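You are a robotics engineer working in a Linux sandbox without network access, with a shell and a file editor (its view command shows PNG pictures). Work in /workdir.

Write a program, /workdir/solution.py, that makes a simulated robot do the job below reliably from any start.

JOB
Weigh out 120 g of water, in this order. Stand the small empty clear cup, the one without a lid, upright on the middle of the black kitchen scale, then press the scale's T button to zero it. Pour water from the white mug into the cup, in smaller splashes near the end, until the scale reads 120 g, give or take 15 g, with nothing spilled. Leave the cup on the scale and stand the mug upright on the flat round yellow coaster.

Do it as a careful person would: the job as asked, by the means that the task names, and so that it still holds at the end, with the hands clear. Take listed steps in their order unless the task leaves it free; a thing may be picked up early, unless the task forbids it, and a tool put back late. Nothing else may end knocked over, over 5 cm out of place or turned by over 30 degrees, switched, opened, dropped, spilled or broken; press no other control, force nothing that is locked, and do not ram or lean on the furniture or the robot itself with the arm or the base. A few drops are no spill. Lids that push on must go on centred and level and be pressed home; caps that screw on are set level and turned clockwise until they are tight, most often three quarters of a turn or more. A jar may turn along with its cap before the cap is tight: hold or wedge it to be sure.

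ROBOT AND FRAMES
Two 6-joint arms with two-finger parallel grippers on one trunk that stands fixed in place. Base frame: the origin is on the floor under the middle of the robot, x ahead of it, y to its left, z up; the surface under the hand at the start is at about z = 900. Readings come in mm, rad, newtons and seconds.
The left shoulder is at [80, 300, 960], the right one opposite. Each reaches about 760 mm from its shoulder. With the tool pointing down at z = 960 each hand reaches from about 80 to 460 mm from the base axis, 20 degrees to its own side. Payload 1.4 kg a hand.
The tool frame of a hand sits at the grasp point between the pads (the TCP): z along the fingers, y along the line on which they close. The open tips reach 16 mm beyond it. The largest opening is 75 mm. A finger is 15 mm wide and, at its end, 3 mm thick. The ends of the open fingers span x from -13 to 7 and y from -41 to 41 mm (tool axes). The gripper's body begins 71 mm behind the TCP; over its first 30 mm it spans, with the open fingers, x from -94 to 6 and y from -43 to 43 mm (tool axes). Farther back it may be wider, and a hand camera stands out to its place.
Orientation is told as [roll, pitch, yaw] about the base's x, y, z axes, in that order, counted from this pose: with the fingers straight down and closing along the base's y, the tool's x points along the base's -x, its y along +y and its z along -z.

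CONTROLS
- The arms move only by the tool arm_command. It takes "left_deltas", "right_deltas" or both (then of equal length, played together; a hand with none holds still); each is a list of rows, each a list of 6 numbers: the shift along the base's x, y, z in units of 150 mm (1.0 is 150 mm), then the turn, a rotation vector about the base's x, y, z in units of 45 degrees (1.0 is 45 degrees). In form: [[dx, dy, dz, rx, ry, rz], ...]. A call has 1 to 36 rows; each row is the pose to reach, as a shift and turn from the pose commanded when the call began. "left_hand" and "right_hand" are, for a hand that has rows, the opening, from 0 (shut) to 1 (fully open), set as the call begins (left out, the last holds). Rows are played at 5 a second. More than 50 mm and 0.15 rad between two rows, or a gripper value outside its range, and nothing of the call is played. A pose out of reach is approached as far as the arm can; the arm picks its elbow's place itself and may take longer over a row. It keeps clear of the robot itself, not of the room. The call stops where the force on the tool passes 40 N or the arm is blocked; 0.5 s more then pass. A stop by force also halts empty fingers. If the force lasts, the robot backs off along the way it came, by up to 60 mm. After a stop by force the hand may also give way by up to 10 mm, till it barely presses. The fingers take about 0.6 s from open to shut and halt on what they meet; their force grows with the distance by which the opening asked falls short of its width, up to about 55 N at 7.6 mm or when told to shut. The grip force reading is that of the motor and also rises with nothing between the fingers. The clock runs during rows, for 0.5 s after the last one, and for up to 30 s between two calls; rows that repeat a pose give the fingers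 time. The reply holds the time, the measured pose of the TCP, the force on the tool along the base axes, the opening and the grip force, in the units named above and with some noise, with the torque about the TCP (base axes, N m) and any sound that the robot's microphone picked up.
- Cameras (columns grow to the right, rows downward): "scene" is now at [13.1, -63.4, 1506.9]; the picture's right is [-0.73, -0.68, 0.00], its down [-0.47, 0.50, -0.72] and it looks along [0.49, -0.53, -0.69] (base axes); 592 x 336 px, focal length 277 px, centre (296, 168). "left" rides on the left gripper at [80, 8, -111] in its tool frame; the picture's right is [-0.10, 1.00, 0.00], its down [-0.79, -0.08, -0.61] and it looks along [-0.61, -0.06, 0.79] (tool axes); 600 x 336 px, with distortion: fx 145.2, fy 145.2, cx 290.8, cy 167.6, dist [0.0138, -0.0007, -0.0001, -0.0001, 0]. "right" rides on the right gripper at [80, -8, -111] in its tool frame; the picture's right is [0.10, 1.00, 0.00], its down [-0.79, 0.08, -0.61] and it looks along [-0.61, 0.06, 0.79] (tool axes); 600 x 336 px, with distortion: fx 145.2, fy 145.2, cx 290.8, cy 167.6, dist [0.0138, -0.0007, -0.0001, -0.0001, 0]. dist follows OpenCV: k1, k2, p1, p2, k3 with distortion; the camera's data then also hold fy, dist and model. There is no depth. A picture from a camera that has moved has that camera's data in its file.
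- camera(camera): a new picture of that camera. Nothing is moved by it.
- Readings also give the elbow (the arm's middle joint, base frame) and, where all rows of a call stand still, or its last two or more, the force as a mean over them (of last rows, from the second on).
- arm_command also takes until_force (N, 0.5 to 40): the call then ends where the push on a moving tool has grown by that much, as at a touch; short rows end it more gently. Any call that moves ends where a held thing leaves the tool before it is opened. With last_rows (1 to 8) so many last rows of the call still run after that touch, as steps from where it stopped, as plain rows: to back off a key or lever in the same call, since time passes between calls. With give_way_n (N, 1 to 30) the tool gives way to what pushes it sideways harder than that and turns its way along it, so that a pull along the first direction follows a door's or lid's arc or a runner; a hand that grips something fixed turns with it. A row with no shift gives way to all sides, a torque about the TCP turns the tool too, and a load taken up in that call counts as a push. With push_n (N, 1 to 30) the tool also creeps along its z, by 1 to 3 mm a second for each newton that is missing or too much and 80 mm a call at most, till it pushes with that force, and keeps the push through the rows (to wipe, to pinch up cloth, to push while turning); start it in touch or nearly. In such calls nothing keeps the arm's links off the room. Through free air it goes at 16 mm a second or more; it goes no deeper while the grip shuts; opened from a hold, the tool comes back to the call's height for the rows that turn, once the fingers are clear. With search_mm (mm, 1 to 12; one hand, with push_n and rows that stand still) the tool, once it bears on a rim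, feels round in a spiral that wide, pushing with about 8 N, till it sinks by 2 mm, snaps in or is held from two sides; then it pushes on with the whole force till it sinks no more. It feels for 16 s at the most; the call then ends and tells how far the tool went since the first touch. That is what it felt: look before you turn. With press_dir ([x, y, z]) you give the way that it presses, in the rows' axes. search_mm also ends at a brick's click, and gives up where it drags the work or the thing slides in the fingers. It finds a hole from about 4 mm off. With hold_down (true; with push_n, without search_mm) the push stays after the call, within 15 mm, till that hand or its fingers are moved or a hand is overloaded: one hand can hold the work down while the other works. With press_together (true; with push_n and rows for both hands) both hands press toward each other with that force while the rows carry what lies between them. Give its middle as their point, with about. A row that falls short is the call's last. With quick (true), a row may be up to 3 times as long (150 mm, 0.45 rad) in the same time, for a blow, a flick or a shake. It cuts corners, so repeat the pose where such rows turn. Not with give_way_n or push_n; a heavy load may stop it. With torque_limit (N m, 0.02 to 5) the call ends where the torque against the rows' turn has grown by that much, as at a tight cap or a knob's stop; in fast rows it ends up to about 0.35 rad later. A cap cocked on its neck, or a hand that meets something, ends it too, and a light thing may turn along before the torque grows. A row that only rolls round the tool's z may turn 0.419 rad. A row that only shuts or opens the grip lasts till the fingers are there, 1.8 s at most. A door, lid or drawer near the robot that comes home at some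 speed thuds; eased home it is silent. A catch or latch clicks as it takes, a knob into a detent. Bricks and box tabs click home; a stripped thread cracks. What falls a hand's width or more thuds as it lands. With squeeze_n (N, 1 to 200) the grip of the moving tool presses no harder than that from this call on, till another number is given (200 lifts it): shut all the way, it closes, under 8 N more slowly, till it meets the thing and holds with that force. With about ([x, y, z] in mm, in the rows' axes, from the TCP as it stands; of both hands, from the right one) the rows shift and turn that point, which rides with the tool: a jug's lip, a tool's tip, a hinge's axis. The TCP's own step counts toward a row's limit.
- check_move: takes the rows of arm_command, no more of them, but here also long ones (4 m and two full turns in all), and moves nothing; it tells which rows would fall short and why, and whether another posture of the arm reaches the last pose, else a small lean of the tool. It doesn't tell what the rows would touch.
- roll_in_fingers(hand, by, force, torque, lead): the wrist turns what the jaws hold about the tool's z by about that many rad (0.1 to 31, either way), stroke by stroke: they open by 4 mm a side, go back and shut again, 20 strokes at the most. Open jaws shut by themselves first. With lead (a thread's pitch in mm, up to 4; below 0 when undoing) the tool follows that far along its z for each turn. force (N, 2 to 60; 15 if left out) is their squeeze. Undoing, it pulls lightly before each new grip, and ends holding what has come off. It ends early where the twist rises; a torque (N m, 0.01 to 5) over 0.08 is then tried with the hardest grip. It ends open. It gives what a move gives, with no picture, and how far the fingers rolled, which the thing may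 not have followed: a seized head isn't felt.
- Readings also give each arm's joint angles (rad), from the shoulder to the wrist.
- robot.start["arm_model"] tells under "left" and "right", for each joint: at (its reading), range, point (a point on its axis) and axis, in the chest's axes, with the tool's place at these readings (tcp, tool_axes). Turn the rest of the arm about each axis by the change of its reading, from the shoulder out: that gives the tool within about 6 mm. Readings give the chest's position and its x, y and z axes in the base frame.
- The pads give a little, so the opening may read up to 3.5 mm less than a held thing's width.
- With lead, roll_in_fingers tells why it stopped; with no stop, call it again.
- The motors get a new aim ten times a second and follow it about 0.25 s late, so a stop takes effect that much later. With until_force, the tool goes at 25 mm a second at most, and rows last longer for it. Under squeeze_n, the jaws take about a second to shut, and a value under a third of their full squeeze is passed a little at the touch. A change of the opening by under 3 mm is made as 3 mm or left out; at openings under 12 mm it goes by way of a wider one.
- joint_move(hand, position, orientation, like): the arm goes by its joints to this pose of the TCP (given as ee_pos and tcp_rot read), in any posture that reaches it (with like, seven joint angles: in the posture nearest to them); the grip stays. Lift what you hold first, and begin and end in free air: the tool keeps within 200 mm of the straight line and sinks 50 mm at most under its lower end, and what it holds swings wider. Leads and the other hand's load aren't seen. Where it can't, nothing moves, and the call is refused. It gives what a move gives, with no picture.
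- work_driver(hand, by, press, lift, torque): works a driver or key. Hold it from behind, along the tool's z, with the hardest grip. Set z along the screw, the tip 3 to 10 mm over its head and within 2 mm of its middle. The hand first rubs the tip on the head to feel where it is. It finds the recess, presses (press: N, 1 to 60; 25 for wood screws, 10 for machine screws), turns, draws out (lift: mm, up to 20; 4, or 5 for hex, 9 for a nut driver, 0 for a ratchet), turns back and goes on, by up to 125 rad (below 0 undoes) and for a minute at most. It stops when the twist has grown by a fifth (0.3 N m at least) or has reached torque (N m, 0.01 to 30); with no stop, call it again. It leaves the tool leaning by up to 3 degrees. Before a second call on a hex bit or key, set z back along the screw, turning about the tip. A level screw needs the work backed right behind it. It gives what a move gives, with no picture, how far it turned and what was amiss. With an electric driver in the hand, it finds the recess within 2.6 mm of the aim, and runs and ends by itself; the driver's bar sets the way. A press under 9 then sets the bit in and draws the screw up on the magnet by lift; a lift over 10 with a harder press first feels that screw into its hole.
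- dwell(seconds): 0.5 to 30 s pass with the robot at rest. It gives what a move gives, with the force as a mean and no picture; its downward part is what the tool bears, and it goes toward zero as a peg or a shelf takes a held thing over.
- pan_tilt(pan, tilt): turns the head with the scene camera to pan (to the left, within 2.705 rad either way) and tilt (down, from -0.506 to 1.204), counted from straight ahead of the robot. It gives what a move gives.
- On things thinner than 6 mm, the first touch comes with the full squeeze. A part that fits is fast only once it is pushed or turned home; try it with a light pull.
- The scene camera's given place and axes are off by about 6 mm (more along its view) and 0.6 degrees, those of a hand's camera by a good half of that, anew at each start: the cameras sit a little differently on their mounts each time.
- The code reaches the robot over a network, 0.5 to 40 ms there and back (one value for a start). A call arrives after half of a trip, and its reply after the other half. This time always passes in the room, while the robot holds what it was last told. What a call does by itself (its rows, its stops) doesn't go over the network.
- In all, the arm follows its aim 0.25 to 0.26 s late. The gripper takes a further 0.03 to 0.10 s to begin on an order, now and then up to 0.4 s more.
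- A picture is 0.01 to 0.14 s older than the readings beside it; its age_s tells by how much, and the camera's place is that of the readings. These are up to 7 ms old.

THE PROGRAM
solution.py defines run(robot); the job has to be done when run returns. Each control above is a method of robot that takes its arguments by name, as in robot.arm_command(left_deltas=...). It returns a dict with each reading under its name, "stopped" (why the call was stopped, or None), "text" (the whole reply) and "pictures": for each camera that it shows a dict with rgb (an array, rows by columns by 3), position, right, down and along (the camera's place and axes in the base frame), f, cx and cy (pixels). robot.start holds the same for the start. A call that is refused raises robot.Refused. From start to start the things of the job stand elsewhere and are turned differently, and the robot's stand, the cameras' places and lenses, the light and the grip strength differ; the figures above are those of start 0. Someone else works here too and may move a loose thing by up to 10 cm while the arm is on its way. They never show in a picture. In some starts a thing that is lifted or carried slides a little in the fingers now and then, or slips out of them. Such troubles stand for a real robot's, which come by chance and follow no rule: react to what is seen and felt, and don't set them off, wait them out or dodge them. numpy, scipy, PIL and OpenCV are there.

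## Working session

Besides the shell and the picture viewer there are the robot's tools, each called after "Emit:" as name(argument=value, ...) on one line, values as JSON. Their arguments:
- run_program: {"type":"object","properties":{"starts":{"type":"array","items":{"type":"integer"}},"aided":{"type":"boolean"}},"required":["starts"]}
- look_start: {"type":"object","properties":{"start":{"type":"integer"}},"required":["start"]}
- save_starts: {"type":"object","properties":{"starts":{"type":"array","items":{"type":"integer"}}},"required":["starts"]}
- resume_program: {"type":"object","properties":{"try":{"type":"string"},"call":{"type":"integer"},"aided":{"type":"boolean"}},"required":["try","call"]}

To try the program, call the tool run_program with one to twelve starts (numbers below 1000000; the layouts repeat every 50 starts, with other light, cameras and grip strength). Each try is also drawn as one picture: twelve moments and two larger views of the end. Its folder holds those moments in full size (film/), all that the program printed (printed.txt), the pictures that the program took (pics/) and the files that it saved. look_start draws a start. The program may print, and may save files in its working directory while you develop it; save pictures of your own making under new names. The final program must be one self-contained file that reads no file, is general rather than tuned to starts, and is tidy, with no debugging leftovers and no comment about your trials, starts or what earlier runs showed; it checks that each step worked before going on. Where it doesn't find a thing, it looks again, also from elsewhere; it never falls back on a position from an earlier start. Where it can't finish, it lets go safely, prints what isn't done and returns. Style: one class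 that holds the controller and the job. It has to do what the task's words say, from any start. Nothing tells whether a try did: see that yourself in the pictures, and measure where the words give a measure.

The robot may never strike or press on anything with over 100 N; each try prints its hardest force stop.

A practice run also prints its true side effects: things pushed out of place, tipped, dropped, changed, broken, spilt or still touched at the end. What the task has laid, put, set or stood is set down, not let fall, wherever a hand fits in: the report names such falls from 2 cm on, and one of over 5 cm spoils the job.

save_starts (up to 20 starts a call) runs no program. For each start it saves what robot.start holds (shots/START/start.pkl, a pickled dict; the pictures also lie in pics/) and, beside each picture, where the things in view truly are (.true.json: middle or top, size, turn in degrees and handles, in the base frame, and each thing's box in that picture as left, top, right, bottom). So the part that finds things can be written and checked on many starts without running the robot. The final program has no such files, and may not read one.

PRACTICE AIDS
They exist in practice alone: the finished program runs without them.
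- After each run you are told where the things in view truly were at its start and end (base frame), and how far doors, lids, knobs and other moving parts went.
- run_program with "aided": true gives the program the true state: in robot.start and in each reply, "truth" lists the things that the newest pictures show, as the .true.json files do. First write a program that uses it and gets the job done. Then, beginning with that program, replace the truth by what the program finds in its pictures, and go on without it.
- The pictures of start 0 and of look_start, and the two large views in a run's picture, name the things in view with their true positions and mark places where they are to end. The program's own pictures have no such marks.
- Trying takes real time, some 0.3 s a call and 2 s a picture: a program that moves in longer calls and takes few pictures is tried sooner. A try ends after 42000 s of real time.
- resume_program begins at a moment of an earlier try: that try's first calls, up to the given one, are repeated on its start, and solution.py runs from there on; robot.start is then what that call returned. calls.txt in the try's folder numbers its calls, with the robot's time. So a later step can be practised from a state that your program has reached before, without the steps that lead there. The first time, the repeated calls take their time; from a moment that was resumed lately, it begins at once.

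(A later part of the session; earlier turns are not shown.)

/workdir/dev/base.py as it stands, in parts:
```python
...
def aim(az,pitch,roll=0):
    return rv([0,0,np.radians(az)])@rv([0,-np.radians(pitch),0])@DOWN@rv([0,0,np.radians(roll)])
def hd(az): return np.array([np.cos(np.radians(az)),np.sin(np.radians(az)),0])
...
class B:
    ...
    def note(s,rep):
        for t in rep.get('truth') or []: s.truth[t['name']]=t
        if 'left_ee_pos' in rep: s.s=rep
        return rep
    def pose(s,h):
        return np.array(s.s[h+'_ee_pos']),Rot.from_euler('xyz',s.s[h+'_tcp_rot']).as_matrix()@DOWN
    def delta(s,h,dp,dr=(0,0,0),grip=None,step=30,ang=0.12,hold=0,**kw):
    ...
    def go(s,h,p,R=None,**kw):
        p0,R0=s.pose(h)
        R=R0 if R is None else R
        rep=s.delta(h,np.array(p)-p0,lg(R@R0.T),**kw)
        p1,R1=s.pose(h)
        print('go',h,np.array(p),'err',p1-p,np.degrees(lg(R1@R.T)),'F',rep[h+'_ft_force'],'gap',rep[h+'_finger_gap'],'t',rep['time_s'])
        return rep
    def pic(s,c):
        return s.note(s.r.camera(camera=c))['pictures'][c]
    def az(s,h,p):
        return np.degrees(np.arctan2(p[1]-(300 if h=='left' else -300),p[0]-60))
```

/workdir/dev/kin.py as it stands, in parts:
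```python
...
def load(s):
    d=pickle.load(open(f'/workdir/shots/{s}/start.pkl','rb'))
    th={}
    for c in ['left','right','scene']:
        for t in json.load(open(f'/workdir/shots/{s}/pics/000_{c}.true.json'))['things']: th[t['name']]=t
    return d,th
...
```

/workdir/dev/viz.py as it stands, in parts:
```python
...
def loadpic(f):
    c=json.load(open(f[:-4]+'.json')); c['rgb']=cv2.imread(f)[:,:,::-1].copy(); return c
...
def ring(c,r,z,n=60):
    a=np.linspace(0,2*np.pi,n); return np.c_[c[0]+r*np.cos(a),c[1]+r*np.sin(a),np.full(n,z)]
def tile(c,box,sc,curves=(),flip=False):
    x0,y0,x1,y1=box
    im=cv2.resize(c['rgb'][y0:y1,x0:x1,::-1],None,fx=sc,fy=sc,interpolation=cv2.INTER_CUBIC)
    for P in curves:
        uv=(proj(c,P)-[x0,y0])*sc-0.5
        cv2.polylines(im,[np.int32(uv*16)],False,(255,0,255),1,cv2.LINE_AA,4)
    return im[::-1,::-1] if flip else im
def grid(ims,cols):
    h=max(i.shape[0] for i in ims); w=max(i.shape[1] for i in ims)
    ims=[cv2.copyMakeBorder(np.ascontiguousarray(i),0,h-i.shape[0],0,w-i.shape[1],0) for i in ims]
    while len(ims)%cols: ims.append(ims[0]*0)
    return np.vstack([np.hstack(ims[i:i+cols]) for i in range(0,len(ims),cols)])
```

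View /tmp/m.png

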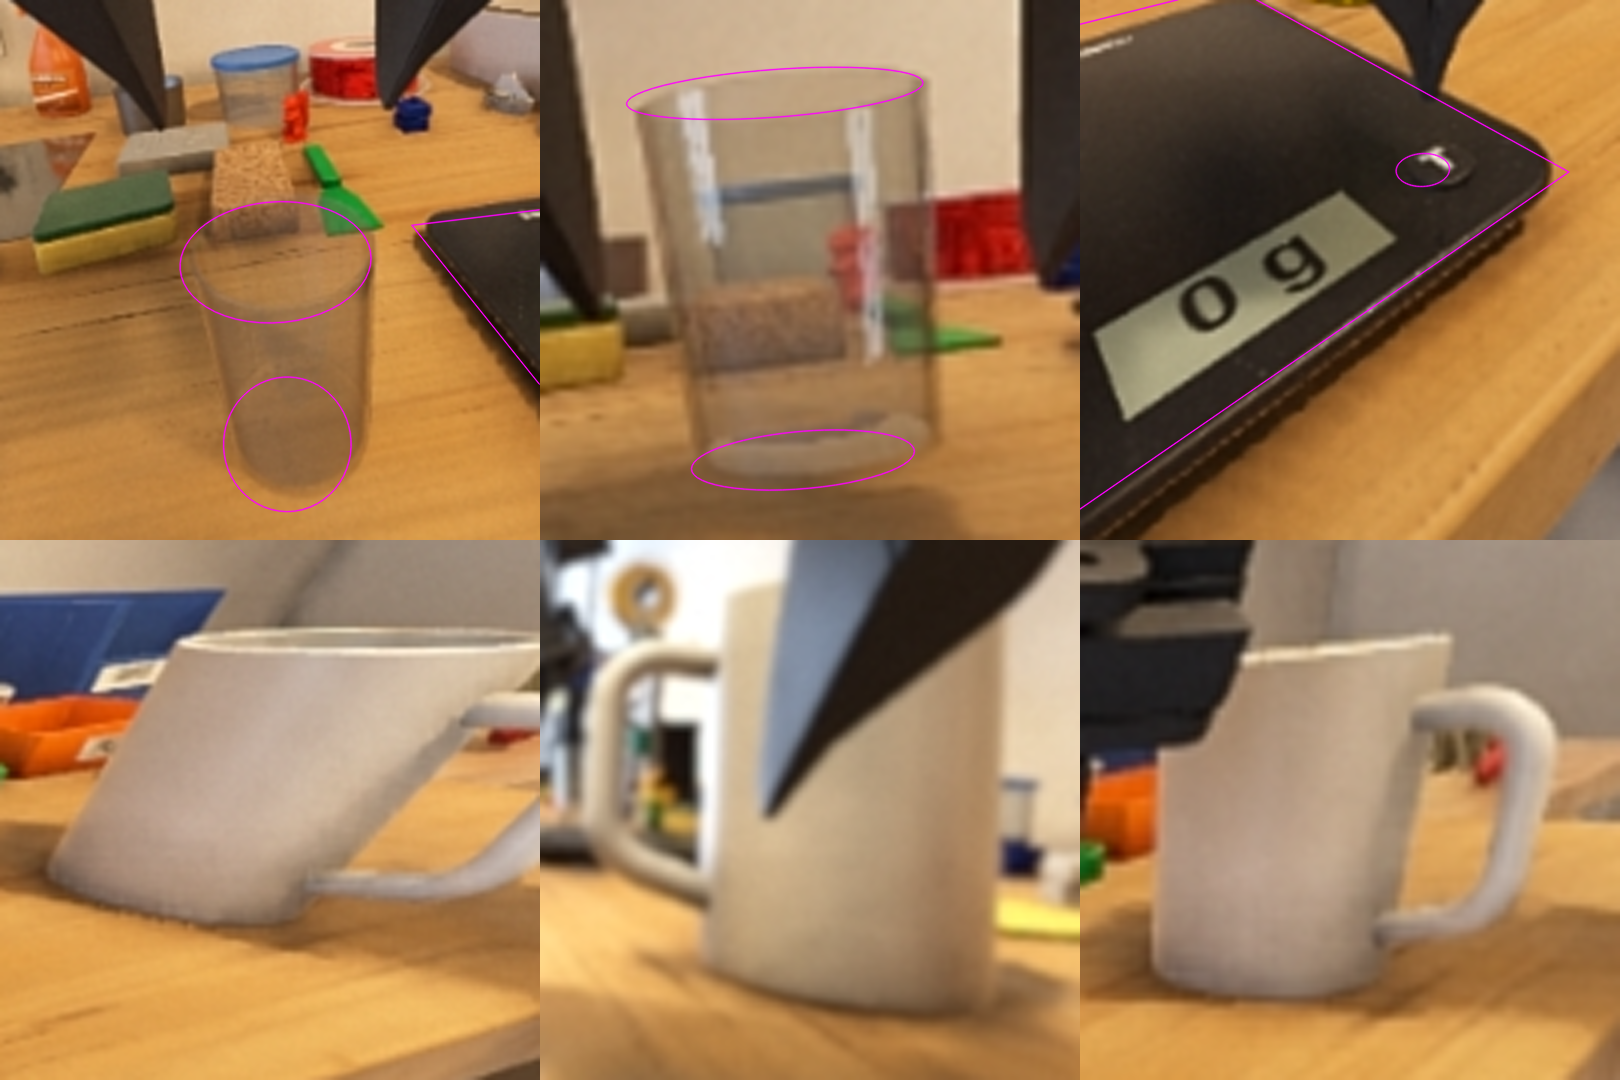

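```bash
cd /workdir; cat dev/base.py - > solution.py <<'E'
def run(robot):
    b=B(robot)
    def show(n): print('   ',{k:v for k,v in b.truth[n].items() if k!='box'})
    for h in ('left','right'):
        p,R=b.pose(h); rep=b.go(h,[p[0],p[1],1000])
    b.pic('scene')
    cup=np.array(b.truth['rinsing cup']['centre']); 
    a=b.az('left',cup); R=aim(a,55); cup+=[0,-3,0]
    b.go('left',cup-80*hd(a)+40*Z,R)
    b.go('left',cup-50*hd(a)+10*Z,R)
    b.go('left',cup,R,step=10); b.pic('left')
    rep=b.delta('left',[0,0,0],grip=0,hold=6,squeeze_n=8); print(rep['left_finger_gap'],rep['left_finger_force']); b.pic('left'); show('rinsing cup')
    b.delta('left',[0,0,45]);b.pic('left'); show('rinsing cup')
    pan=np.array(b.truth['kitchen scale pan']['top']); a=b.az('left',pan); R=aim(a,55)
    b.go('left',pan+65*Z,R,step=20);b.pic('left');b.pic('right'); show('rinsing cup')
    for i in range(4):
        rep=b.delta('left',[0,0,-7]); print(rep['left_ee_pos'],rep['left_ft_force']); show('rinsing cup')
    b.pic('left')
    b.delta('left',[0,0,0],grip=1,hold=3)
    b.delta('left',-70*hd(a)+30*Z,step=15); b.pic('left');show('rinsing cup')
    t=np.array(b.truth['kitchen scale tare button']['centre'])+[-1,-3,0]; a=b.az('left',t); R=aim(a,30)
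    tip=lambda p:p-R@[0,0,16]
    b.go('left',tip(t+50*Z),R,grip=0); b.go('left',tip(t+15*Z),R);b.pic('left');b.pic('right')
    for i in range(6):
        rep=b.delta('left',[0,0,-4]); print(rep['left_ee_pos'],rep['left_ft_force'],rep.get('sound')); show('kitchen scale tare button')
    b.pic('left')
    b.delta('left',[0,0,50]);b.pic('left')
    b.go('left',t+[0,150,90],aim(-40,20),grip=1); b.pic('left')
    m=b.truth['plastic mug']; H=np.array(m['handles'][0]); a=m['yaw']-180; R=aim(a,60)
    b.go('right',H-50*hd(a)+20*Z,R,grip=0.7)
    b.go('right',H,R,step=10); b.pic('right')
    rep=b.delta('right',[0,0,0],grip=0,hold=5); print(rep['right_finger_gap'],rep['right_finger_force']); b.pic('right'); show('plastic mug')
    for i in range(3):
        rep=b.delta('right',[0,0,20],step=5);print(rep['right_ee_pos'],rep['right_tcp_rot'],rep['right_ft_force'],rep['right_moment']); show('plastic mug')
    b.pic('right');b.pic('left');b.pic('scene')
    b.note(robot.dwell(seconds=10));show('plastic mug')
    for i in range(3):
        rep=b.delta('right',[0,0,0],-np.radians(10)*hd(a),ang=0.04);print(rep['right_ee_pos'],rep['right_tcp_rot'],rep['right_ft_force'],rep['right_moment']); show('plastic mug')
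    b.pic('right');b.pic('left');b.pic('scene')
    b.note(robot.dwell(seconds=10));show('plastic mug')
E
```

```text
(no output)
```

Emit:
run_program(starts=[4], aided=true)

```text
start 4: the program ran to its end; ended at 66 s after 56 calls; force stops 0; side effects: jug tipped; jug is still touched; picture: runs/005_start4/film.png
truly, at the start (base frame, mm): rinsing cup middle [536.0, 277.0, 943.0], turned 95.0 degrees; kitchen scale pan top [548.0, 90.0, 918.0], turned -90.0 degrees; kitchen scale tare button middle [444.0, 35.0, 919.0], slid to -0.0 (shut 0.0, open 2.0); plastic mug middle [474.0, -205.0, 955.0], turned 173.0 degrees; round coaster middle [644.0, -86.0, 902.0], turned -80.0 degrees; kitchen scale middle [530.0, 90.0, 909.0], turned -90.0 degrees; gear bearing middle [660.0, -300.0, 907.0], turned -90.0 degrees; sorting tray middle [687.0, -430.0, 917.0], turned -90.0 degrees; sponge middle [700.0, 390.0, 916.0]; chick figurine middle [672.0, 480.0, 920.0], turned -60.0 degrees; sanding block middle [720.0, 280.0, 915.0], turned -2.0 degrees; fox figurine middle [667.0, 529.0, 925.0], turned -100.0 degrees; plastic scraper middle [725.0, 212.0, 906.0], turned -90.0 degrees
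truly, at the end (base frame, mm): rinsing cup middle [558.0, 89.0, 961.0], turned 67.0 degrees; kitchen scale pan top [548.0, 90.0, 918.0], turned -90.0 degrees; kitchen scale tare button middle [444.0, 35.0, 919.0], slid to -0.0 (shut 0.0, open 2.0); plastic mug middle [468.0, -200.0, 996.0], turned -179.0 degrees; round coaster middle [644.0, -86.0, 902.0], turned -80.0 degrees; kitchen scale middle [530.0, 90.0, 909.0], turned -90.0 degrees; gear bearing middle [660.0, -300.0, 907.0], turned -90.0 degrees; sanding block middle [720.0, 280.0, 915.0], turned -2.0 degrees; plastic scraper middle [725.0, 212.0, 906.0], turned -90.0 degrees; sponge middle [700.0, 390.0, 916.0]; dryer heat dial middle [751.0, -230.0, 944.0], turned to -45.0 degrees (shut -45.0, open 45.0); sorting tray middle [687.0, -430.0, 917.0], turned -90.0 degrees; chick figurine middle [672.0, 480.0, 920.0], turned -60.0 degrees; cracked print middle [760.0, -37.0, 914.0], turned -110.0 degrees; cracked print middle [831.0, 88.0, 917.0], turned -90.0 degrees; squirrel figurine middle [848.0, 216.0, 928.0], turned -140.0 degrees
truly, parts that move: kitchen scale tare button slides from 0 (shut) to 2 (open) mm: -0 at the start, -0 to 2 on the way, -0 at the end; dryer heat dial turns from -45 (shut) to 45 (open) degrees: -45 at the start, -45 to -45 on the way, -45 at the end
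43.  182. 1009.] err [ 0.8  0.  -3.2] [0.45 0.37 0.56] F [-2.8, 0.1, -4.0] gap 74.5 t 30.1
go right [ 370.37 -192.91  983.  ] err [3.53 0.41 5.4 ] [ 0.01 -0.39 -0.01] F [3.0, 2.2, 2.4] gap 52.8 t 32.5
go right [ 420. -199.  963.] err [-6.5 -0.8 -6.6] [-0.24  0.16 -0.38] F [-3.3, -0.8, -1.3] gap 52.8 t 34.2
10.5 56.7
    {'name': 'plastic mug', 'centre': [474.0, -205.0, 958.0], 'size': [121.0, 82.0, 110.0], 'yaw': 177.0, 'tilt': 6, 'foot_top_z': [897.0, 1019.0], 'handles': [[421.0, -201.0, 964.0]]}
[409.7, -200.2, 962.3] [-0.038, -0.996, -0.082] [0.1, 0.6, -6.3] [0.12, 0.01, -0.04]
    {'name': 'plastic mug', 'centre': [468.0, -206.0, 959.0], 'size': [121.0, 82.0, 110.0], 'yaw': 178.0, 'tilt': 7, 'foot_top_z': [898.0, 1020.0], 'handles': [[415.0, -203.0, 968.0]]}
[402.8, -202.7, 970.1] [-0.082, -0.944, -0.04] [2.0, 0.6, -5.6] [0.06, 0.11, -0.01]
    {'name': 'plastic mug', 'centre': [461.0, -209.0, 964.0], 'size': [121.0, 82.0, 110.0], 'yaw': 178.0, 'tilt': 9, 'foot_top_z': [899.0, 1028.0], 'handles': [[408.0, -206.0, 975.0]]}
[404.9, -202.2, 989.7] [-0.081, -0.946, -0.04] [1.2, 1.4, -6.3] [0.11, 0.09, -0.01]
    {'name': 'plastic mug', 'centre': [463.0, -208.0, 983.0], 'size': [121.0, 82.0, 110.0], 'yaw': 178.0, 'tilt': 9, 'foot_top_z': [919.0, 1048.0], 'handles': [[410.0, -205.0, 995.0]]}
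    {'name': 'plastic mug', 'centre': [463.0, -208.0, 985.0], 'size': [121.0, 82.0, 110.0], 'yaw': 178.0, 'tilt': 9, 'foot_top_z': [920.0, 1049.0], 'handles': [[411.0, -205.0, 996.0]]}
[404.2, -201.5, 996.1] [-0.351, -0.928, 0.208] [-3.3, -3.3, -6.1] [0.18, 0.16, 0.05]
    {'name': 'plastic mug', 'centre': [464.0, -206.0, 992.0], 'size': [121.0, 82.0, 110.0], 'yaw': 179.0, 'tilt': 18, 'foot_top_z': [923.0, 1061.0], 'handles': [[411.0, -203.0, 1003.0]]}
[406.8, -201.2, 998.2] [-0.598, -0.866, 0.416] [-1.4, -2.5, -5.3] [0.19, 0.25, 0.1]
    {'name': 'plastic mug', 'centre': [467.0, -204.0, 995.0], 'size': [121.0, 82.0, 110.0], 'yaw': 180.0, 'tilt': 28, 'foot_top_z': [922.0, 1067.0], 'handles': [[414.0, -200.0, 1006.0]]}
[407.4, -200.7, 998.6] [-0.806, -0.768, 0.592] [-2.8, -3.0, -5.0] [0.11, 0.23, 0.03]
    {'name': 'plastic mug', 'centre': [468.0, -200.0, 995.0], 'size': [121.0, 82.0, 110.0], 'yaw': -179.0, 'tilt': 38, 'foot_top_z': [920.0, 1069.0], 'handles': [[416.0, -197.0, 1006.0]]}
    {'name': 'plastic mug', 'centre': [468.0, -200.0, 996.0], 'size': [121.0, 82.0, 110.0], 'yaw': -179.0, 'tilt': 38, 'foot_top_z': [922.0, 1070.0], 'handles': [[416.0, -196.0, 1007.0]]}
```

```bash
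cd /workdir; sed -e "s/'size': [^]]*\], //; s/'name': //; s/'handles.*'now'/now/" runs/005_start4/printed.txt | head -42; ls runs/005_start4/pics/*.png | xargs -n1 basename | tr '\n' ' '
cat > dev/sheet.py <<'E'
import sys,glob,os
from viz import *
D=glob.glob(f'/workdir/runs/{int(sys.argv[1]):03d}_*')[0]+'/pics/'
cols=int(sys.argv[2]); sc=float(sys.argv[3]); box=tuple(map(int,sys.argv[4].split(',')))
fs=sum([sorted(glob.glob(D+'*'+p+'*.png')) for p in sys.argv[5:]],[])
ims=[]
for f in fs:
    im=np.ascontiguousarray(tile(loadpic(f),box,sc,[], 'scene' not in f)); cv2.putText(im,os.path.basename(f)[:-4],(3,14),0,0.5,(255,0,255),1); ims.append(im)
cv2.imwrite('/tmp/m.png',grid(ims,cols))
E
./py dev/sheet.py 5 5 1.2 170,30,410,270 left right
```

```text
go left [ 306.4  302.1 1000. ] err [ 1.6  0.4 -2.3] [0.   0.63 0.  ] F [-2.6, 0.3, -2.5] gap 74.9 t 1.3
go right [ 308.  -300.6 1000. ] err [-2.   0.  -4.2] [-0.    0.97  0.  ] F [-0.2, -0.9, -1.1] gap 74.9 t 2.7
go left [456.09 277.86 983.  ] err [-1.89 -1.06  3.6 ] [-0.11 -0.17  0.05] F [4.8, 0.5, 2.9] gap 74.9 t 5.0
go left [486.06 276.41 953.  ] err [-2.46 -0.31 -1.2 ] [-0.14 -0.28  0.17] F [-3.0, -0.1, 0.2] gap 74.9 t 6.0
go left [536. 274. 943.] err [0.9 0.4 1.6] [ 0.06 -0.18 -0.12] F [-7.0, 0.9, -2.0] gap 74.9 t 7.7
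68.6 7.4
    {'rinsing cup', 'centre': [541.0, 272.0, 943.0], 'yaw': 87.0, 'tilt': 0, 'foot_top_z': [900.0, 985.0]}
    {'rinsing cup', 'centre': [539.0, 272.0, 975.0], 'yaw': 87.0, 'tilt': 1, 'foot_top_z': [932.0, 1019.0]}
go left [548.  90. 983.] err [1.6 2.8 8.9] [-0.55 -0.95  0.29] F [-5.3, 3.7, -1.9] gap 68.6 t 13.7
    {'rinsing cup', 'centre': [554.0, 90.0, 988.0], 'yaw': 67.0, 'tilt': 1, 'foot_top_z': [945.0, 1031.0]}
[550.6, 92.3, 989.1] [1.2, -0.1, 2.3]
    {'rinsing cup', 'centre': [554.0, 89.0, 985.0], 'yaw': 67.0, 'tilt': 1, 'foot_top_z': [942.0, 1029.0]}
[550.9, 92.2, 982.3] [1.9, -0.7, 2.0]
    {'rinsing cup', 'centre': [555.0, 89.0, 979.0], 'yaw': 67.0, 'tilt': 1, 'foot_top_z': [935.0, 1022.0]}
[550.1, 92.2, 974.8] [-0.1, -0.2, 1.8]
    {'rinsing cup', 'centre': [554.0, 89.0, 971.0], 'yaw': 67.0, 'tilt': 1, 'foot_top_z': [928.0, 1014.0]}
[550.8, 91.7, 969.1] [-0.1, -0.9, 1.4]
    {'rinsing cup', 'centre': [555.0, 89.0, 966.0], 'yaw': 67.0, 'tilt': 1, 'foot_top_z': [923.0, 1009.0]}
    {'rinsing cup', 'centre': [558.0, 89.0, 961.0], 'yaw': 67.0, 'tilt': 0, 'foot_top_z': [918.0, 1003.0]}
go left [436.45  36.59 982.86] err [-4.95  2.81  4.24] [ 0.07 -0.08 -0.2 ] F [-8.8, 6.7, -3.6] gap 53.9 t 21.5
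go left [436.45  36.59 947.86] err [ 1.65 -1.09  3.24] [-0.11 -0.16  0.09] F [2.0, -2.8, 2.4] gap 39.5 t 22.4
[436.9, 35.6, 944.9] [0.8, -0.8, 1.3] None
    {'kitchen scale tare button', 'centre': [444.0, 35.0, 919.0], now: -0.0, 'shut_open': [0.0, 2.0]}
[438.0, 35.0, 942.3] [2.2, -2.2, 2.2] None
    {'kitchen scale tare button', 'centre': [444.0, 35.0, 919.0], now: -0.0, 'shut_open': [0.0, 2.0]}
[437.3, 34.5, 939.7] [-0.3, -0.7, 2.6] None
    {'kitchen scale tare button', 'centre': [444.0, 35.0, 919.0], now: -0.0, 'shut_open': [0.0, 2.0]}
[437.5, 34.0, 937.5] [1.1, -1.7, 3.6] None
    {'kitchen scale tare button', 'centre': [444.0, 35.0, 918.0], now: 1.4, 'shut_open': [0.0, 2.0]}
[437.6, 34.0, 936.8] [3.2, -1.7, 5.5] None
    {'kitchen scale tare button', 'centre': [444.0, 35.0, 917.0], now: 2.0, 'shut_open': [0.0, 2.0]}
[437.8, 34.1, 936.5] [2.8, -1.6, 8.4] None
    {'kitchen scale tare button', 'centre': [444.0, 35.0, 917.0], now: 2.0, 'shut_open': [0.0, 2.0]}
go left [ 443.  182. 1009.] err [ 0.8  0.  -3.2] [0.45 0.37 0.56] F [-2.8, 0.1, -4.0] gap 74.5 t 30.1
go right [ 370.37 -192.91  983.  ] err [3.53 0.41 5.4 ] [ 0.01 -0.39 -0.01] F [3.0, 2.2, 2.4] gap 52.8 t 32.5
go right [ 420. -199.  963.] err [-6.5 -0.8 -6.6] [-0.24  0.16 -0.38] F [-3.3, -0.8, -1.3] gap 52.8 t 34.2
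10.5 56.7
    {'plastic mug', 'centre': [474.0, -205.0, 958.0], 'yaw': 177.0, 'tilt': 6, 'foot_top_z': [897.0, 1019.0], 'handles': [[421.0, -201.0, 964.0]]}
[409.7, -200.2, 962.3] [-0.038, -0.996, -0.082] [0.1, 0.6, -6.3] [0.12, 0.01, -0.04]
    {'plastic mug', 'centre': [468.0, -206.0, 959.0], 'yaw': 178.0, 'tilt': 7, 'foot_top_z': [898.0, 1020.0], 'handles': [[415.0, -203.0, 968.0]]}
[402.8, -202.7, 970.1] [-0.082, -0.944, -0.04] [2.0, 0.6, -5.6] [0.06, 0.11, -0.01]
    {'plastic mug', 'centre': [461.0, -209.0, 964.0], 'yaw': 178.0, 'tilt': 9, 'foot_top_z': [899.0, 1028.0], 'handles': [[408.0, -206.0, 975.0]]}
000_left.png 000_right.png 000_scene.png 003_scene.png 007_left.png 010_left.png 012_left.png 014_left.png 015_right.png 021_left.png 024_left.png 028_left.png 029_right.png 037_left.png 039_left.png 041_left.png 045_right.png 047_right.png 052_right.png 053_left.png 054_scene.png 060_right.png 061_left.png 062_scene.png 
```

View /tmp/m.png

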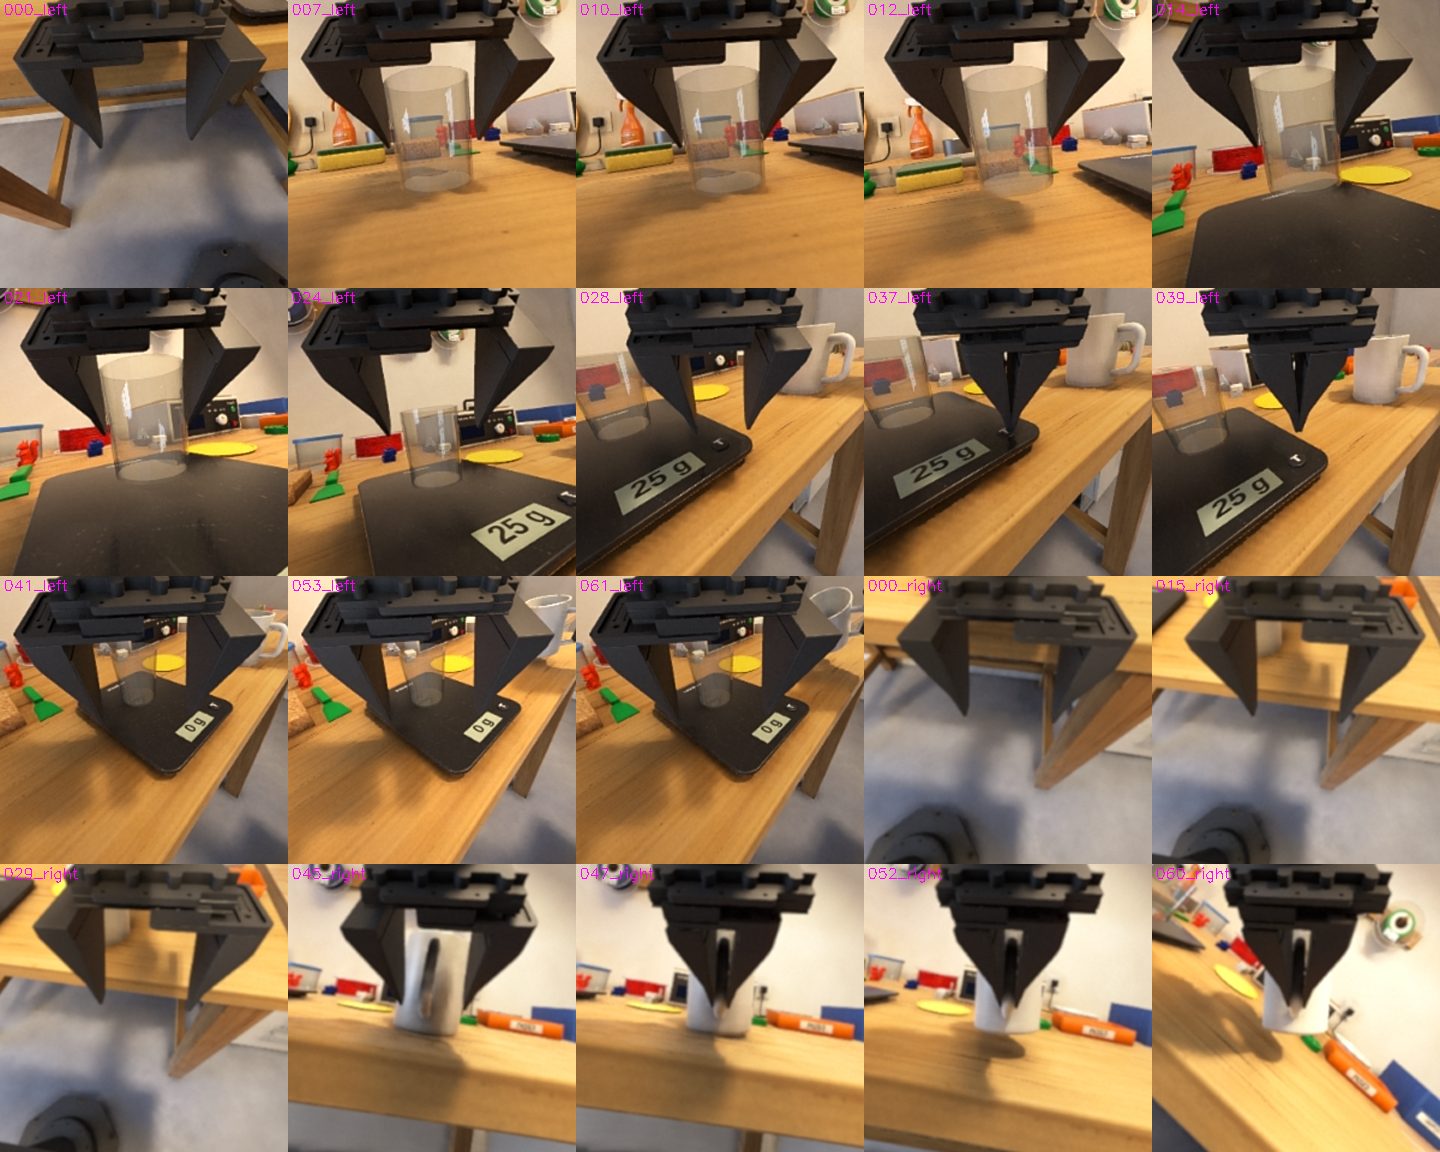

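```bash
cd /workdir
cat dev/base.py - > solution.py <<'E'
def run(robot):
    b=B(robot); log=[]
    rng=np.random.default_rng(1)
    for h in ('left','right'):
        p,R=b.pose(h); rep=b.go(h,[p[0],p[1],990])
    b.go('left',[200,480,1050],aim(50,30)); b.go('right',[200,-480,1050],aim(-50,30))
    for pan,tilt in ((0,0.9),(0.6,0.8),(-0.6,0.8),(0,0.5)):
        b.note(robot.pan_tilt(pan=pan,tilt=tilt)); log.append(('scene',b.pic('scene'),b.s))
    S=np.array(b.truth['kitchen scale pan']['top'])
    for h,sg in (('left',1),('right',-1)):
        for (dx,dy,z,da,pitch,roll) in [(-60,190,1090,0,25,0),(-20,150,1080,-25,35,0),(-50,190,1060,0,50,0),(-20,60,1090,0,30,0),(-80,0,1060,0,20,0),(-20,0,1070,0,50,0),(-40,0,1080,30,35,0),(-40,60,1100,0,35,40),(-40,60,1100,0,35,-40),(-20,60,1090,0,30,0)]:
            p=S+[dx,sg*dy-(60 if sg<0 else 0),0]; p[2]=z
            r=np.hypot(p[0]-60,p[1]-sg*300); rmax=340+pitch*5
            a=b.az(h,p)
            if r>rmax: p-=(r-rmax)*hd(a)
            b.go(h,p,aim(a+sg*da,pitch,roll),hold=1); log.append((h,b.pic(h),b.s))
        b.go(h,[200,sg*480,1060],aim(sg*50,30))
    pickle.dump((robot.start,b.truth,log),open('log.pkl','wb'))
    print('\n'*2500)
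E
```

```text
(no output)
```

Emit:
run_program(starts=[59,61,72,80], aided=true)

```text
start 59: the program ran to its end; ended at 59 s after 54 calls; force stops 0; side effects: none; picture: runs/006_start59/film.png
truly, at the start (base frame, mm): rinsing cup middle [561.0, 281.0, 943.0], turned -50.0 degrees; kitchen scale pan top [548.0, 90.0, 918.0], turned -90.0 degrees; kitchen scale tare button middle [444.0, 35.0, 919.0], slid to -0.0 (shut 0.0, open 2.0); plastic mug middle [539.0, -245.0, 955.0], turned -48.0 degrees; round coaster middle [533.0, -93.0, 902.0], turned -79.0 degrees; kitchen scale middle [530.0, 90.0, 909.0], turned -90.0 degrees; gear bearing middle [660.0, -300.0, 907.0], turned -90.0 degrees; sorting tray middle [687.0, -430.0, 917.0], turned -90.0 degrees; sponge middle [700.0, 390.0, 916.0]; chick figurine middle [672.0, 480.0, 920.0], turned -60.0 degrees; sanding block middle [720.0, 280.0, 915.0], turned -2.0 degrees; fox figurine middle [667.0, 529.0, 925.0], turned -100.0 degrees; plastic scraper middle [725.0, 212.0, 906.0], turned -90.0 degrees
truly, at the end (base frame, mm): rinsing cup middle [561.0, 281.0, 943.0], turned -50.0 degrees; kitchen scale pan top [548.0, 90.0, 918.0], turned -90.0 degrees; kitchen scale tare button middle [444.0, 35.0, 919.0], slid to -0.0 (shut 0.0, open 2.0); plastic mug middle [539.0, -245.0, 955.0], turned -48.0 degrees; round coaster middle [533.0, -93.0, 902.0], turned -79.0 degrees
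truly, parts that move: kitchen scale tare button slides from 0 (shut) to 2 (open) mm: -0 at the start, -0 to -0 on the way, -0 at the end; dryer heat dial turns from -45 (shut) to 45 (open) degrees: -45 at the start, -45 to -45 on the way, -45 at the end; green gear turns from 0 (shut) to 360 (open) degrees: -0 at the start, -0 to -0 on the way, -0 at the end; green sun gear turns from 0 (shut) to 360 (open) degrees: 0 at the start, 0 to 0 on the way, 0 at the end; dryer start button slides from 0 (shut) to 2 (open) mm: -0 at the start, -0 to -0 on the way, -0 at the end; dryer lid turns from 0 (shut) to 100 (open) degrees: -0 at the start, -0 to -0 on the way, -0 at the end; dryer power switch slides from 0 (shut) to 9 (open) mm: 0 at the start, 0 to 0 on the way, 0 at the end; green gear turns from 0 (shut) to 360 (open) degrees: -0 at the start, -0 to -0 on the way, -0 at the end

start 61: the program ran to its end; ended at 58 s after 54 calls; force stops 0; side effects: none; picture: runs/006_start61/film.png
truly, at the start (base frame, mm): rinsing cup middle [442.0, 285.0, 943.0], turned -143.0 degrees; kitchen scale pan top [548.0, 90.0, 918.0], turned -90.0 degrees; kitchen scale tare button middle [444.0, 35.0, 919.0], slid to -0.0 (shut 0.0, open 2.0); plastic mug middle [547.0, -216.0, 955.0], turned -18.0 degrees; round coaster middle [582.0, -73.0, 902.0], turned -1.0 degrees; kitchen scale middle [530.0, 90.0, 909.0], turned -90.0 degrees; gear bearing middle [660.0, -300.0, 907.0], turned -90.0 degrees; sorting tray middle [687.0, -430.0, 917.0], turned -90.0 degrees; sponge middle [700.0, 390.0, 916.0]; chick figurine middle [672.0, 480.0, 920.0], turned -60.0 degrees; sanding block middle [720.0, 280.0, 915.0], turned -2.0 degrees; fox figurine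 middle [667.0, 529.0, 925.0], turned -100.0 degrees; plastic scraper middle [725.0, 212.0, 906.0], turned -90.0 degrees
truly, at the end (base frame, mm): rinsing cup middle [442.0, 285.0, 943.0], turned -143.0 degrees; kitchen scale pan top [548.0, 90.0, 918.0], turned -90.0 degrees; kitchen scale tare button middle [444.0, 35.0, 919.0], slid to -0.0 (shut 0.0, open 2.0); plastic mug middle [547.0, -216.0, 955.0], turned -18.0 degrees; round coaster middle [582.0, -73.0, 902.0], turned -1.0 degrees
truly, parts that move: kitchen scale tare button slides from 0 (shut) to 2 (open) mm: -0 at the start, -0 to -0 on the way, -0 at the end; dryer heat dial turns from -45 (shut) to 45 (open) degrees: -45 at the start, -45 to -45 on the way, -45 at the end; green sun gear turns from 0 (shut) to 360 (open) degrees: 0 at the start, 0 to 0 on the way, 0 at the end; dryer lid turns from 0 (shut) to 100 (open) degrees: -0 at the start, -0 to -0 on the way, -0 at the end; green gear turns from 0 (shut) to 360 (open) degrees: -0 at the start, -0 to -0 on the way, -0 at the end; green gear turns from 0 (shut) to 360 (open) degrees: -0 at the start, -0 to -0 on the way, -0 at the end; green gear turns from 0 (shut) to 360 (open) degrees: -0 at the start, -0 to -0 on the way, -0 at the end; green gear turns from 0 (shut) to 360 (open) degrees: -0 at the start, -0 to -0 on the way, -0 at the end

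start 72: the program ran to its end; ended at 58 s after 54 calls; force stops 0; side effects: none; picture: runs/006_start72/film.png
truly, at the start (base frame, mm): rinsing cup middle [475.0, 190.0, 943.0], turned 129.0 degrees; kitchen scale pan top [548.0, -10.0, 918.0], turned -90.0 degrees; kitchen scale tare button middle [444.0, -65.0, 919.0], slid to -0.0 (shut 0.0, open 2.0); plastic mug middle [511.0, -289.0, 955.0], turned -179.0 degrees; round coaster middle [663.0, -226.0, 902.0], turned 4.0 degrees; gear bearing middle [660.0, -400.0, 907.0], turned -90.0 degrees; green sun gear middle [660.0, -400.0, 912.0], turned to 0.0 degrees (shut 0.0, open 360.0); kitchen scale middle [530.0, -10.0, 909.0], turned -90.0 degrees; chick figurine middle [672.0, 380.0, 920.0], turned -60.0 degrees; fox figurine middle [667.0, 429.0, 925.0], turned -100.0 degrees; sponge middle [700.0, 290.0, 916.0]; penguin figurine middle [669.0, 489.0, 927.0], turned -70.0 degrees; sanding block middle [720.0, 180.0, 915.0], turned -2.0 degrees; gnome figurine middle [672.0, 545.0, 937.0], turned -105.0 degrees; sorting tray middle [687.0, -530.0, 917.0], turned -90.0 degrees; dryer heat dial middle [751.0, -330.0, 944.0], turned to -45.0 degrees (shut -45.0, open 45.0)
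truly, at the end (base frame, mm): rinsing cup middle [475.0, 190.0, 943.0], turned 129.0 degrees; kitchen scale pan top [548.0, -10.0, 918.0], turned -90.0 degrees; kitchen scale tare button middle [444.0, -65.0, 919.0], slid to -0.0 (shut 0.0, open 2.0); plastic mug middle [511.0, -289.0, 955.0], turned -179.0 degrees; round coaster middle [663.0, -226.0, 902.0], turned 4.0 degrees
truly, parts that move: kitchen scale tare button slides from 0 (shut) to 2 (open) mm: -0 at the start, -0 to -0 on the way, -0 at the end; green sun gear turns from 0 (shut) to 360 (open) degrees: 0 at the start, 0 to 0 on the way, 0 at the end; dryer heat dial turns from -45 (shut) to 45 (open) degrees: -45 at the start, -45 to -45 on the way, -45 at the end; dryer power switch slides from 0 (shut) to 9 (open) mm: 0 at the start, 0 to 0 on the way, 0 at the end; dryer lid turns from 0 (shut) to 100 (open) degrees: -0 at the start, -0 to -0 on the way, -0 at the end; green gear turns from 0 (shut) to 360 (open) degrees: -0 at the start, -0 to -0 on the way, -0 at the end; green gear turns from 0 (shut) to 360 (open) degrees: -0 at the start, -0 to -0 on the way, -0 at the end; green gear turns from 0 (shut) to 360 (open) degrees: -0 at the start, -0 to -0 on the way, -0 at the end

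start 80: the program ran to its end; ended at 58 s after 54 calls; force stops 0; side effects: none; picture: runs/006_start80/film.png
truly, at the start (base frame, mm): rinsing cup middle [591.0, 304.0, 943.0], turned -5.0 degrees; kitchen scale pan top [548.0, 90.0, 918.0], turned -90.0 degrees; kitchen scale tare button middle [444.0, 35.0, 919.0], slid to -0.0 (shut 0.0, open 2.0); plastic mug middle [538.0, -222.0, 955.0], turned 81.0 degrees; round coaster middle [575.0, -79.0, 902.0], turned -93.0 degrees; kitchen scale middle [530.0, 90.0, 909.0], turned -90.0 degrees; gear bearing middle [660.0, -300.0, 907.0], turned -90.0 degrees; sorting tray middle [687.0, -430.0, 917.0], turned -90.0 degrees; sponge middle [700.0, 390.0, 916.0]; chick figurine middle [672.0, 480.0, 920.0], turned -60.0 degrees; sanding block middle [720.0, 280.0, 915.0], turned -2.0 degrees; fox figurine middle [667.0, 529.0, 925.0], turned -100.0 degrees; plastic scraper middle [725.0, 212.0, 906.0], turned -90.0 degrees
truly, at the end (base frame, mm): rinsing cup middle [591.0, 304.0, 943.0], turned -5.0 degrees; kitchen scale pan top [548.0, 90.0, 918.0], turned -90.0 degrees; kitchen scale tare button middle [444.0, 35.0, 919.0], slid to -0.0 (shut 0.0, open 2.0); plastic mug middle [538.0, -222.0, 955.0], turned 81.0 degrees; round coaster middle [575.0, -79.0, 902.0], turned -93.0 degrees
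truly, parts that move: kitchen scale tare button slides from 0 (shut) to 2 (open) mm: -0 at the start, -0 to -0 on the way, -0 at the end; dryer heat dial turns from -45 (shut) to 45 (open) degrees: -45 at the start, -45 to -45 on the way, -45 at the end; green sun gear turns from 0 (shut) to 360 (open) degrees: 0 at the start, 0 to 0 on the way, 0 at the end; dryer lid turns from 0 (shut) to 100 (open) degrees: -0 at the start, -0 to -0 on the way, -0 at the end; dryer start button slides from 0 (shut) to 2 (open) mm: -0 at the start, -0 to -0 on the way, -0 at the end; dryer power switch slides from 0 (shut) to 9 (open) mm: 0 at the start, 0 to 0 on the way, 0 at the end; green gear turns from 0 (shut) to 360 (open) degrees: -0 at the start, -0 to -0 on the way, -0 at the end; green gear turns from 0 (shut) to 360 (open) degrees: -0 at the start, -0 to -0 on the way, -0 at the end
```

Emit:
save_starts(starts=[50,100,92])

```text
shots/50: start.pkl, pics/000_scene.true.json, pics/000_right.true.json, pics/000_left.true.json
shots/100: start.pkl, pics/000_scene.true.json, pics/000_right.true.json, pics/000_left.true.json
shots/92: start.pkl, pics/000_scene.true.json, pics/000_right.true.json, pics/000_left.true.json
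```

```bash
cd /workdir; ls runs/006_start59; cat > /tmp/a.py <<'E'
from viz import *
for s in (50,100,92):
    d,th=load(s); print(s,d['left_ee_pos'],d['right_ee_pos'],[th[n]['centre'] for n in ('rinsing cup','plastic mug','round coaster')],d['head pan, tilt'])
ims=[]
for s in (59,61,72,80):
    st,th,log=pickle.load(open(f'runs/006_start{s}/log.pkl','rb'))
    S=np.array(th['kitchen scale']['centre'])+[0,0,9]
    cur=[S+np.array([[-110,-85,0],[110,-85,0],[110,85,0],[-110,85,0],[-110,-85,0]]),ring(th['round coaster']['centre'],56,904)]
    for i in (0,5,17): ims.append(tile(log[i][1],(0,0,592,230),1,cur))
    print([l[1]['position'] for l in log[:4]])
cv2.imwrite('/tmp/m.png',grid(ims,3))
E
./py /tmp/a.py
```

```text
calls.txt
film
film.png
log.pkl
pics
printed.txt
solution.py
50 [303.1, 300.3, 1033.3] [238.1, -461.1, 1034.0] [[610.0, -288.0, 943.0], [228.0, -580.0, 955.0], [420.0, -556.0, 902.0]] [-0.981, 0.916]
100 [303.0, 302.6, 1033.0] [238.3, -461.1, 1033.7] [[610.0, -288.0, 943.0], [228.0, -580.0, 955.0], [420.0, -556.0, 902.0]] [-0.909, 0.618]
92 [398.4, 299.5, 885.3] [398.8, -302.5, 884.4] [[629.0, 184.0, 943.0], [662.0, -161.0, 955.0], [823.0, -255.0, 902.0]] [0.051, 0.887]
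[array([  33.2,   -0. , 1495.6]), array([  24. ,   47.9, 1503.8]), array([  24.1,  -47.7, 1503.8]), array([  50.1,   -0.1, 1531.1])]
[array([  33.1,   -0.1, 1495.4]), array([  23.8,   48. , 1503.7]), array([  23.9,  -47.7, 1503.7]), array([  50.1,   -0.2, 1531. ])]
[array([  33.1,    0.1, 1495.4]), array([  24. ,   47.9, 1503.8]), array([  24. ,  -47.8, 1503.8]), array([  50.1,    0.1, 1530.9])]
[array([  33.2,   -0.1, 1495.5]), array([  23.9,   47.8, 1503.6]), array([  23.8,  -48. , 1503.6]), array([  50.1,   -0.2, 1531.1])]
```

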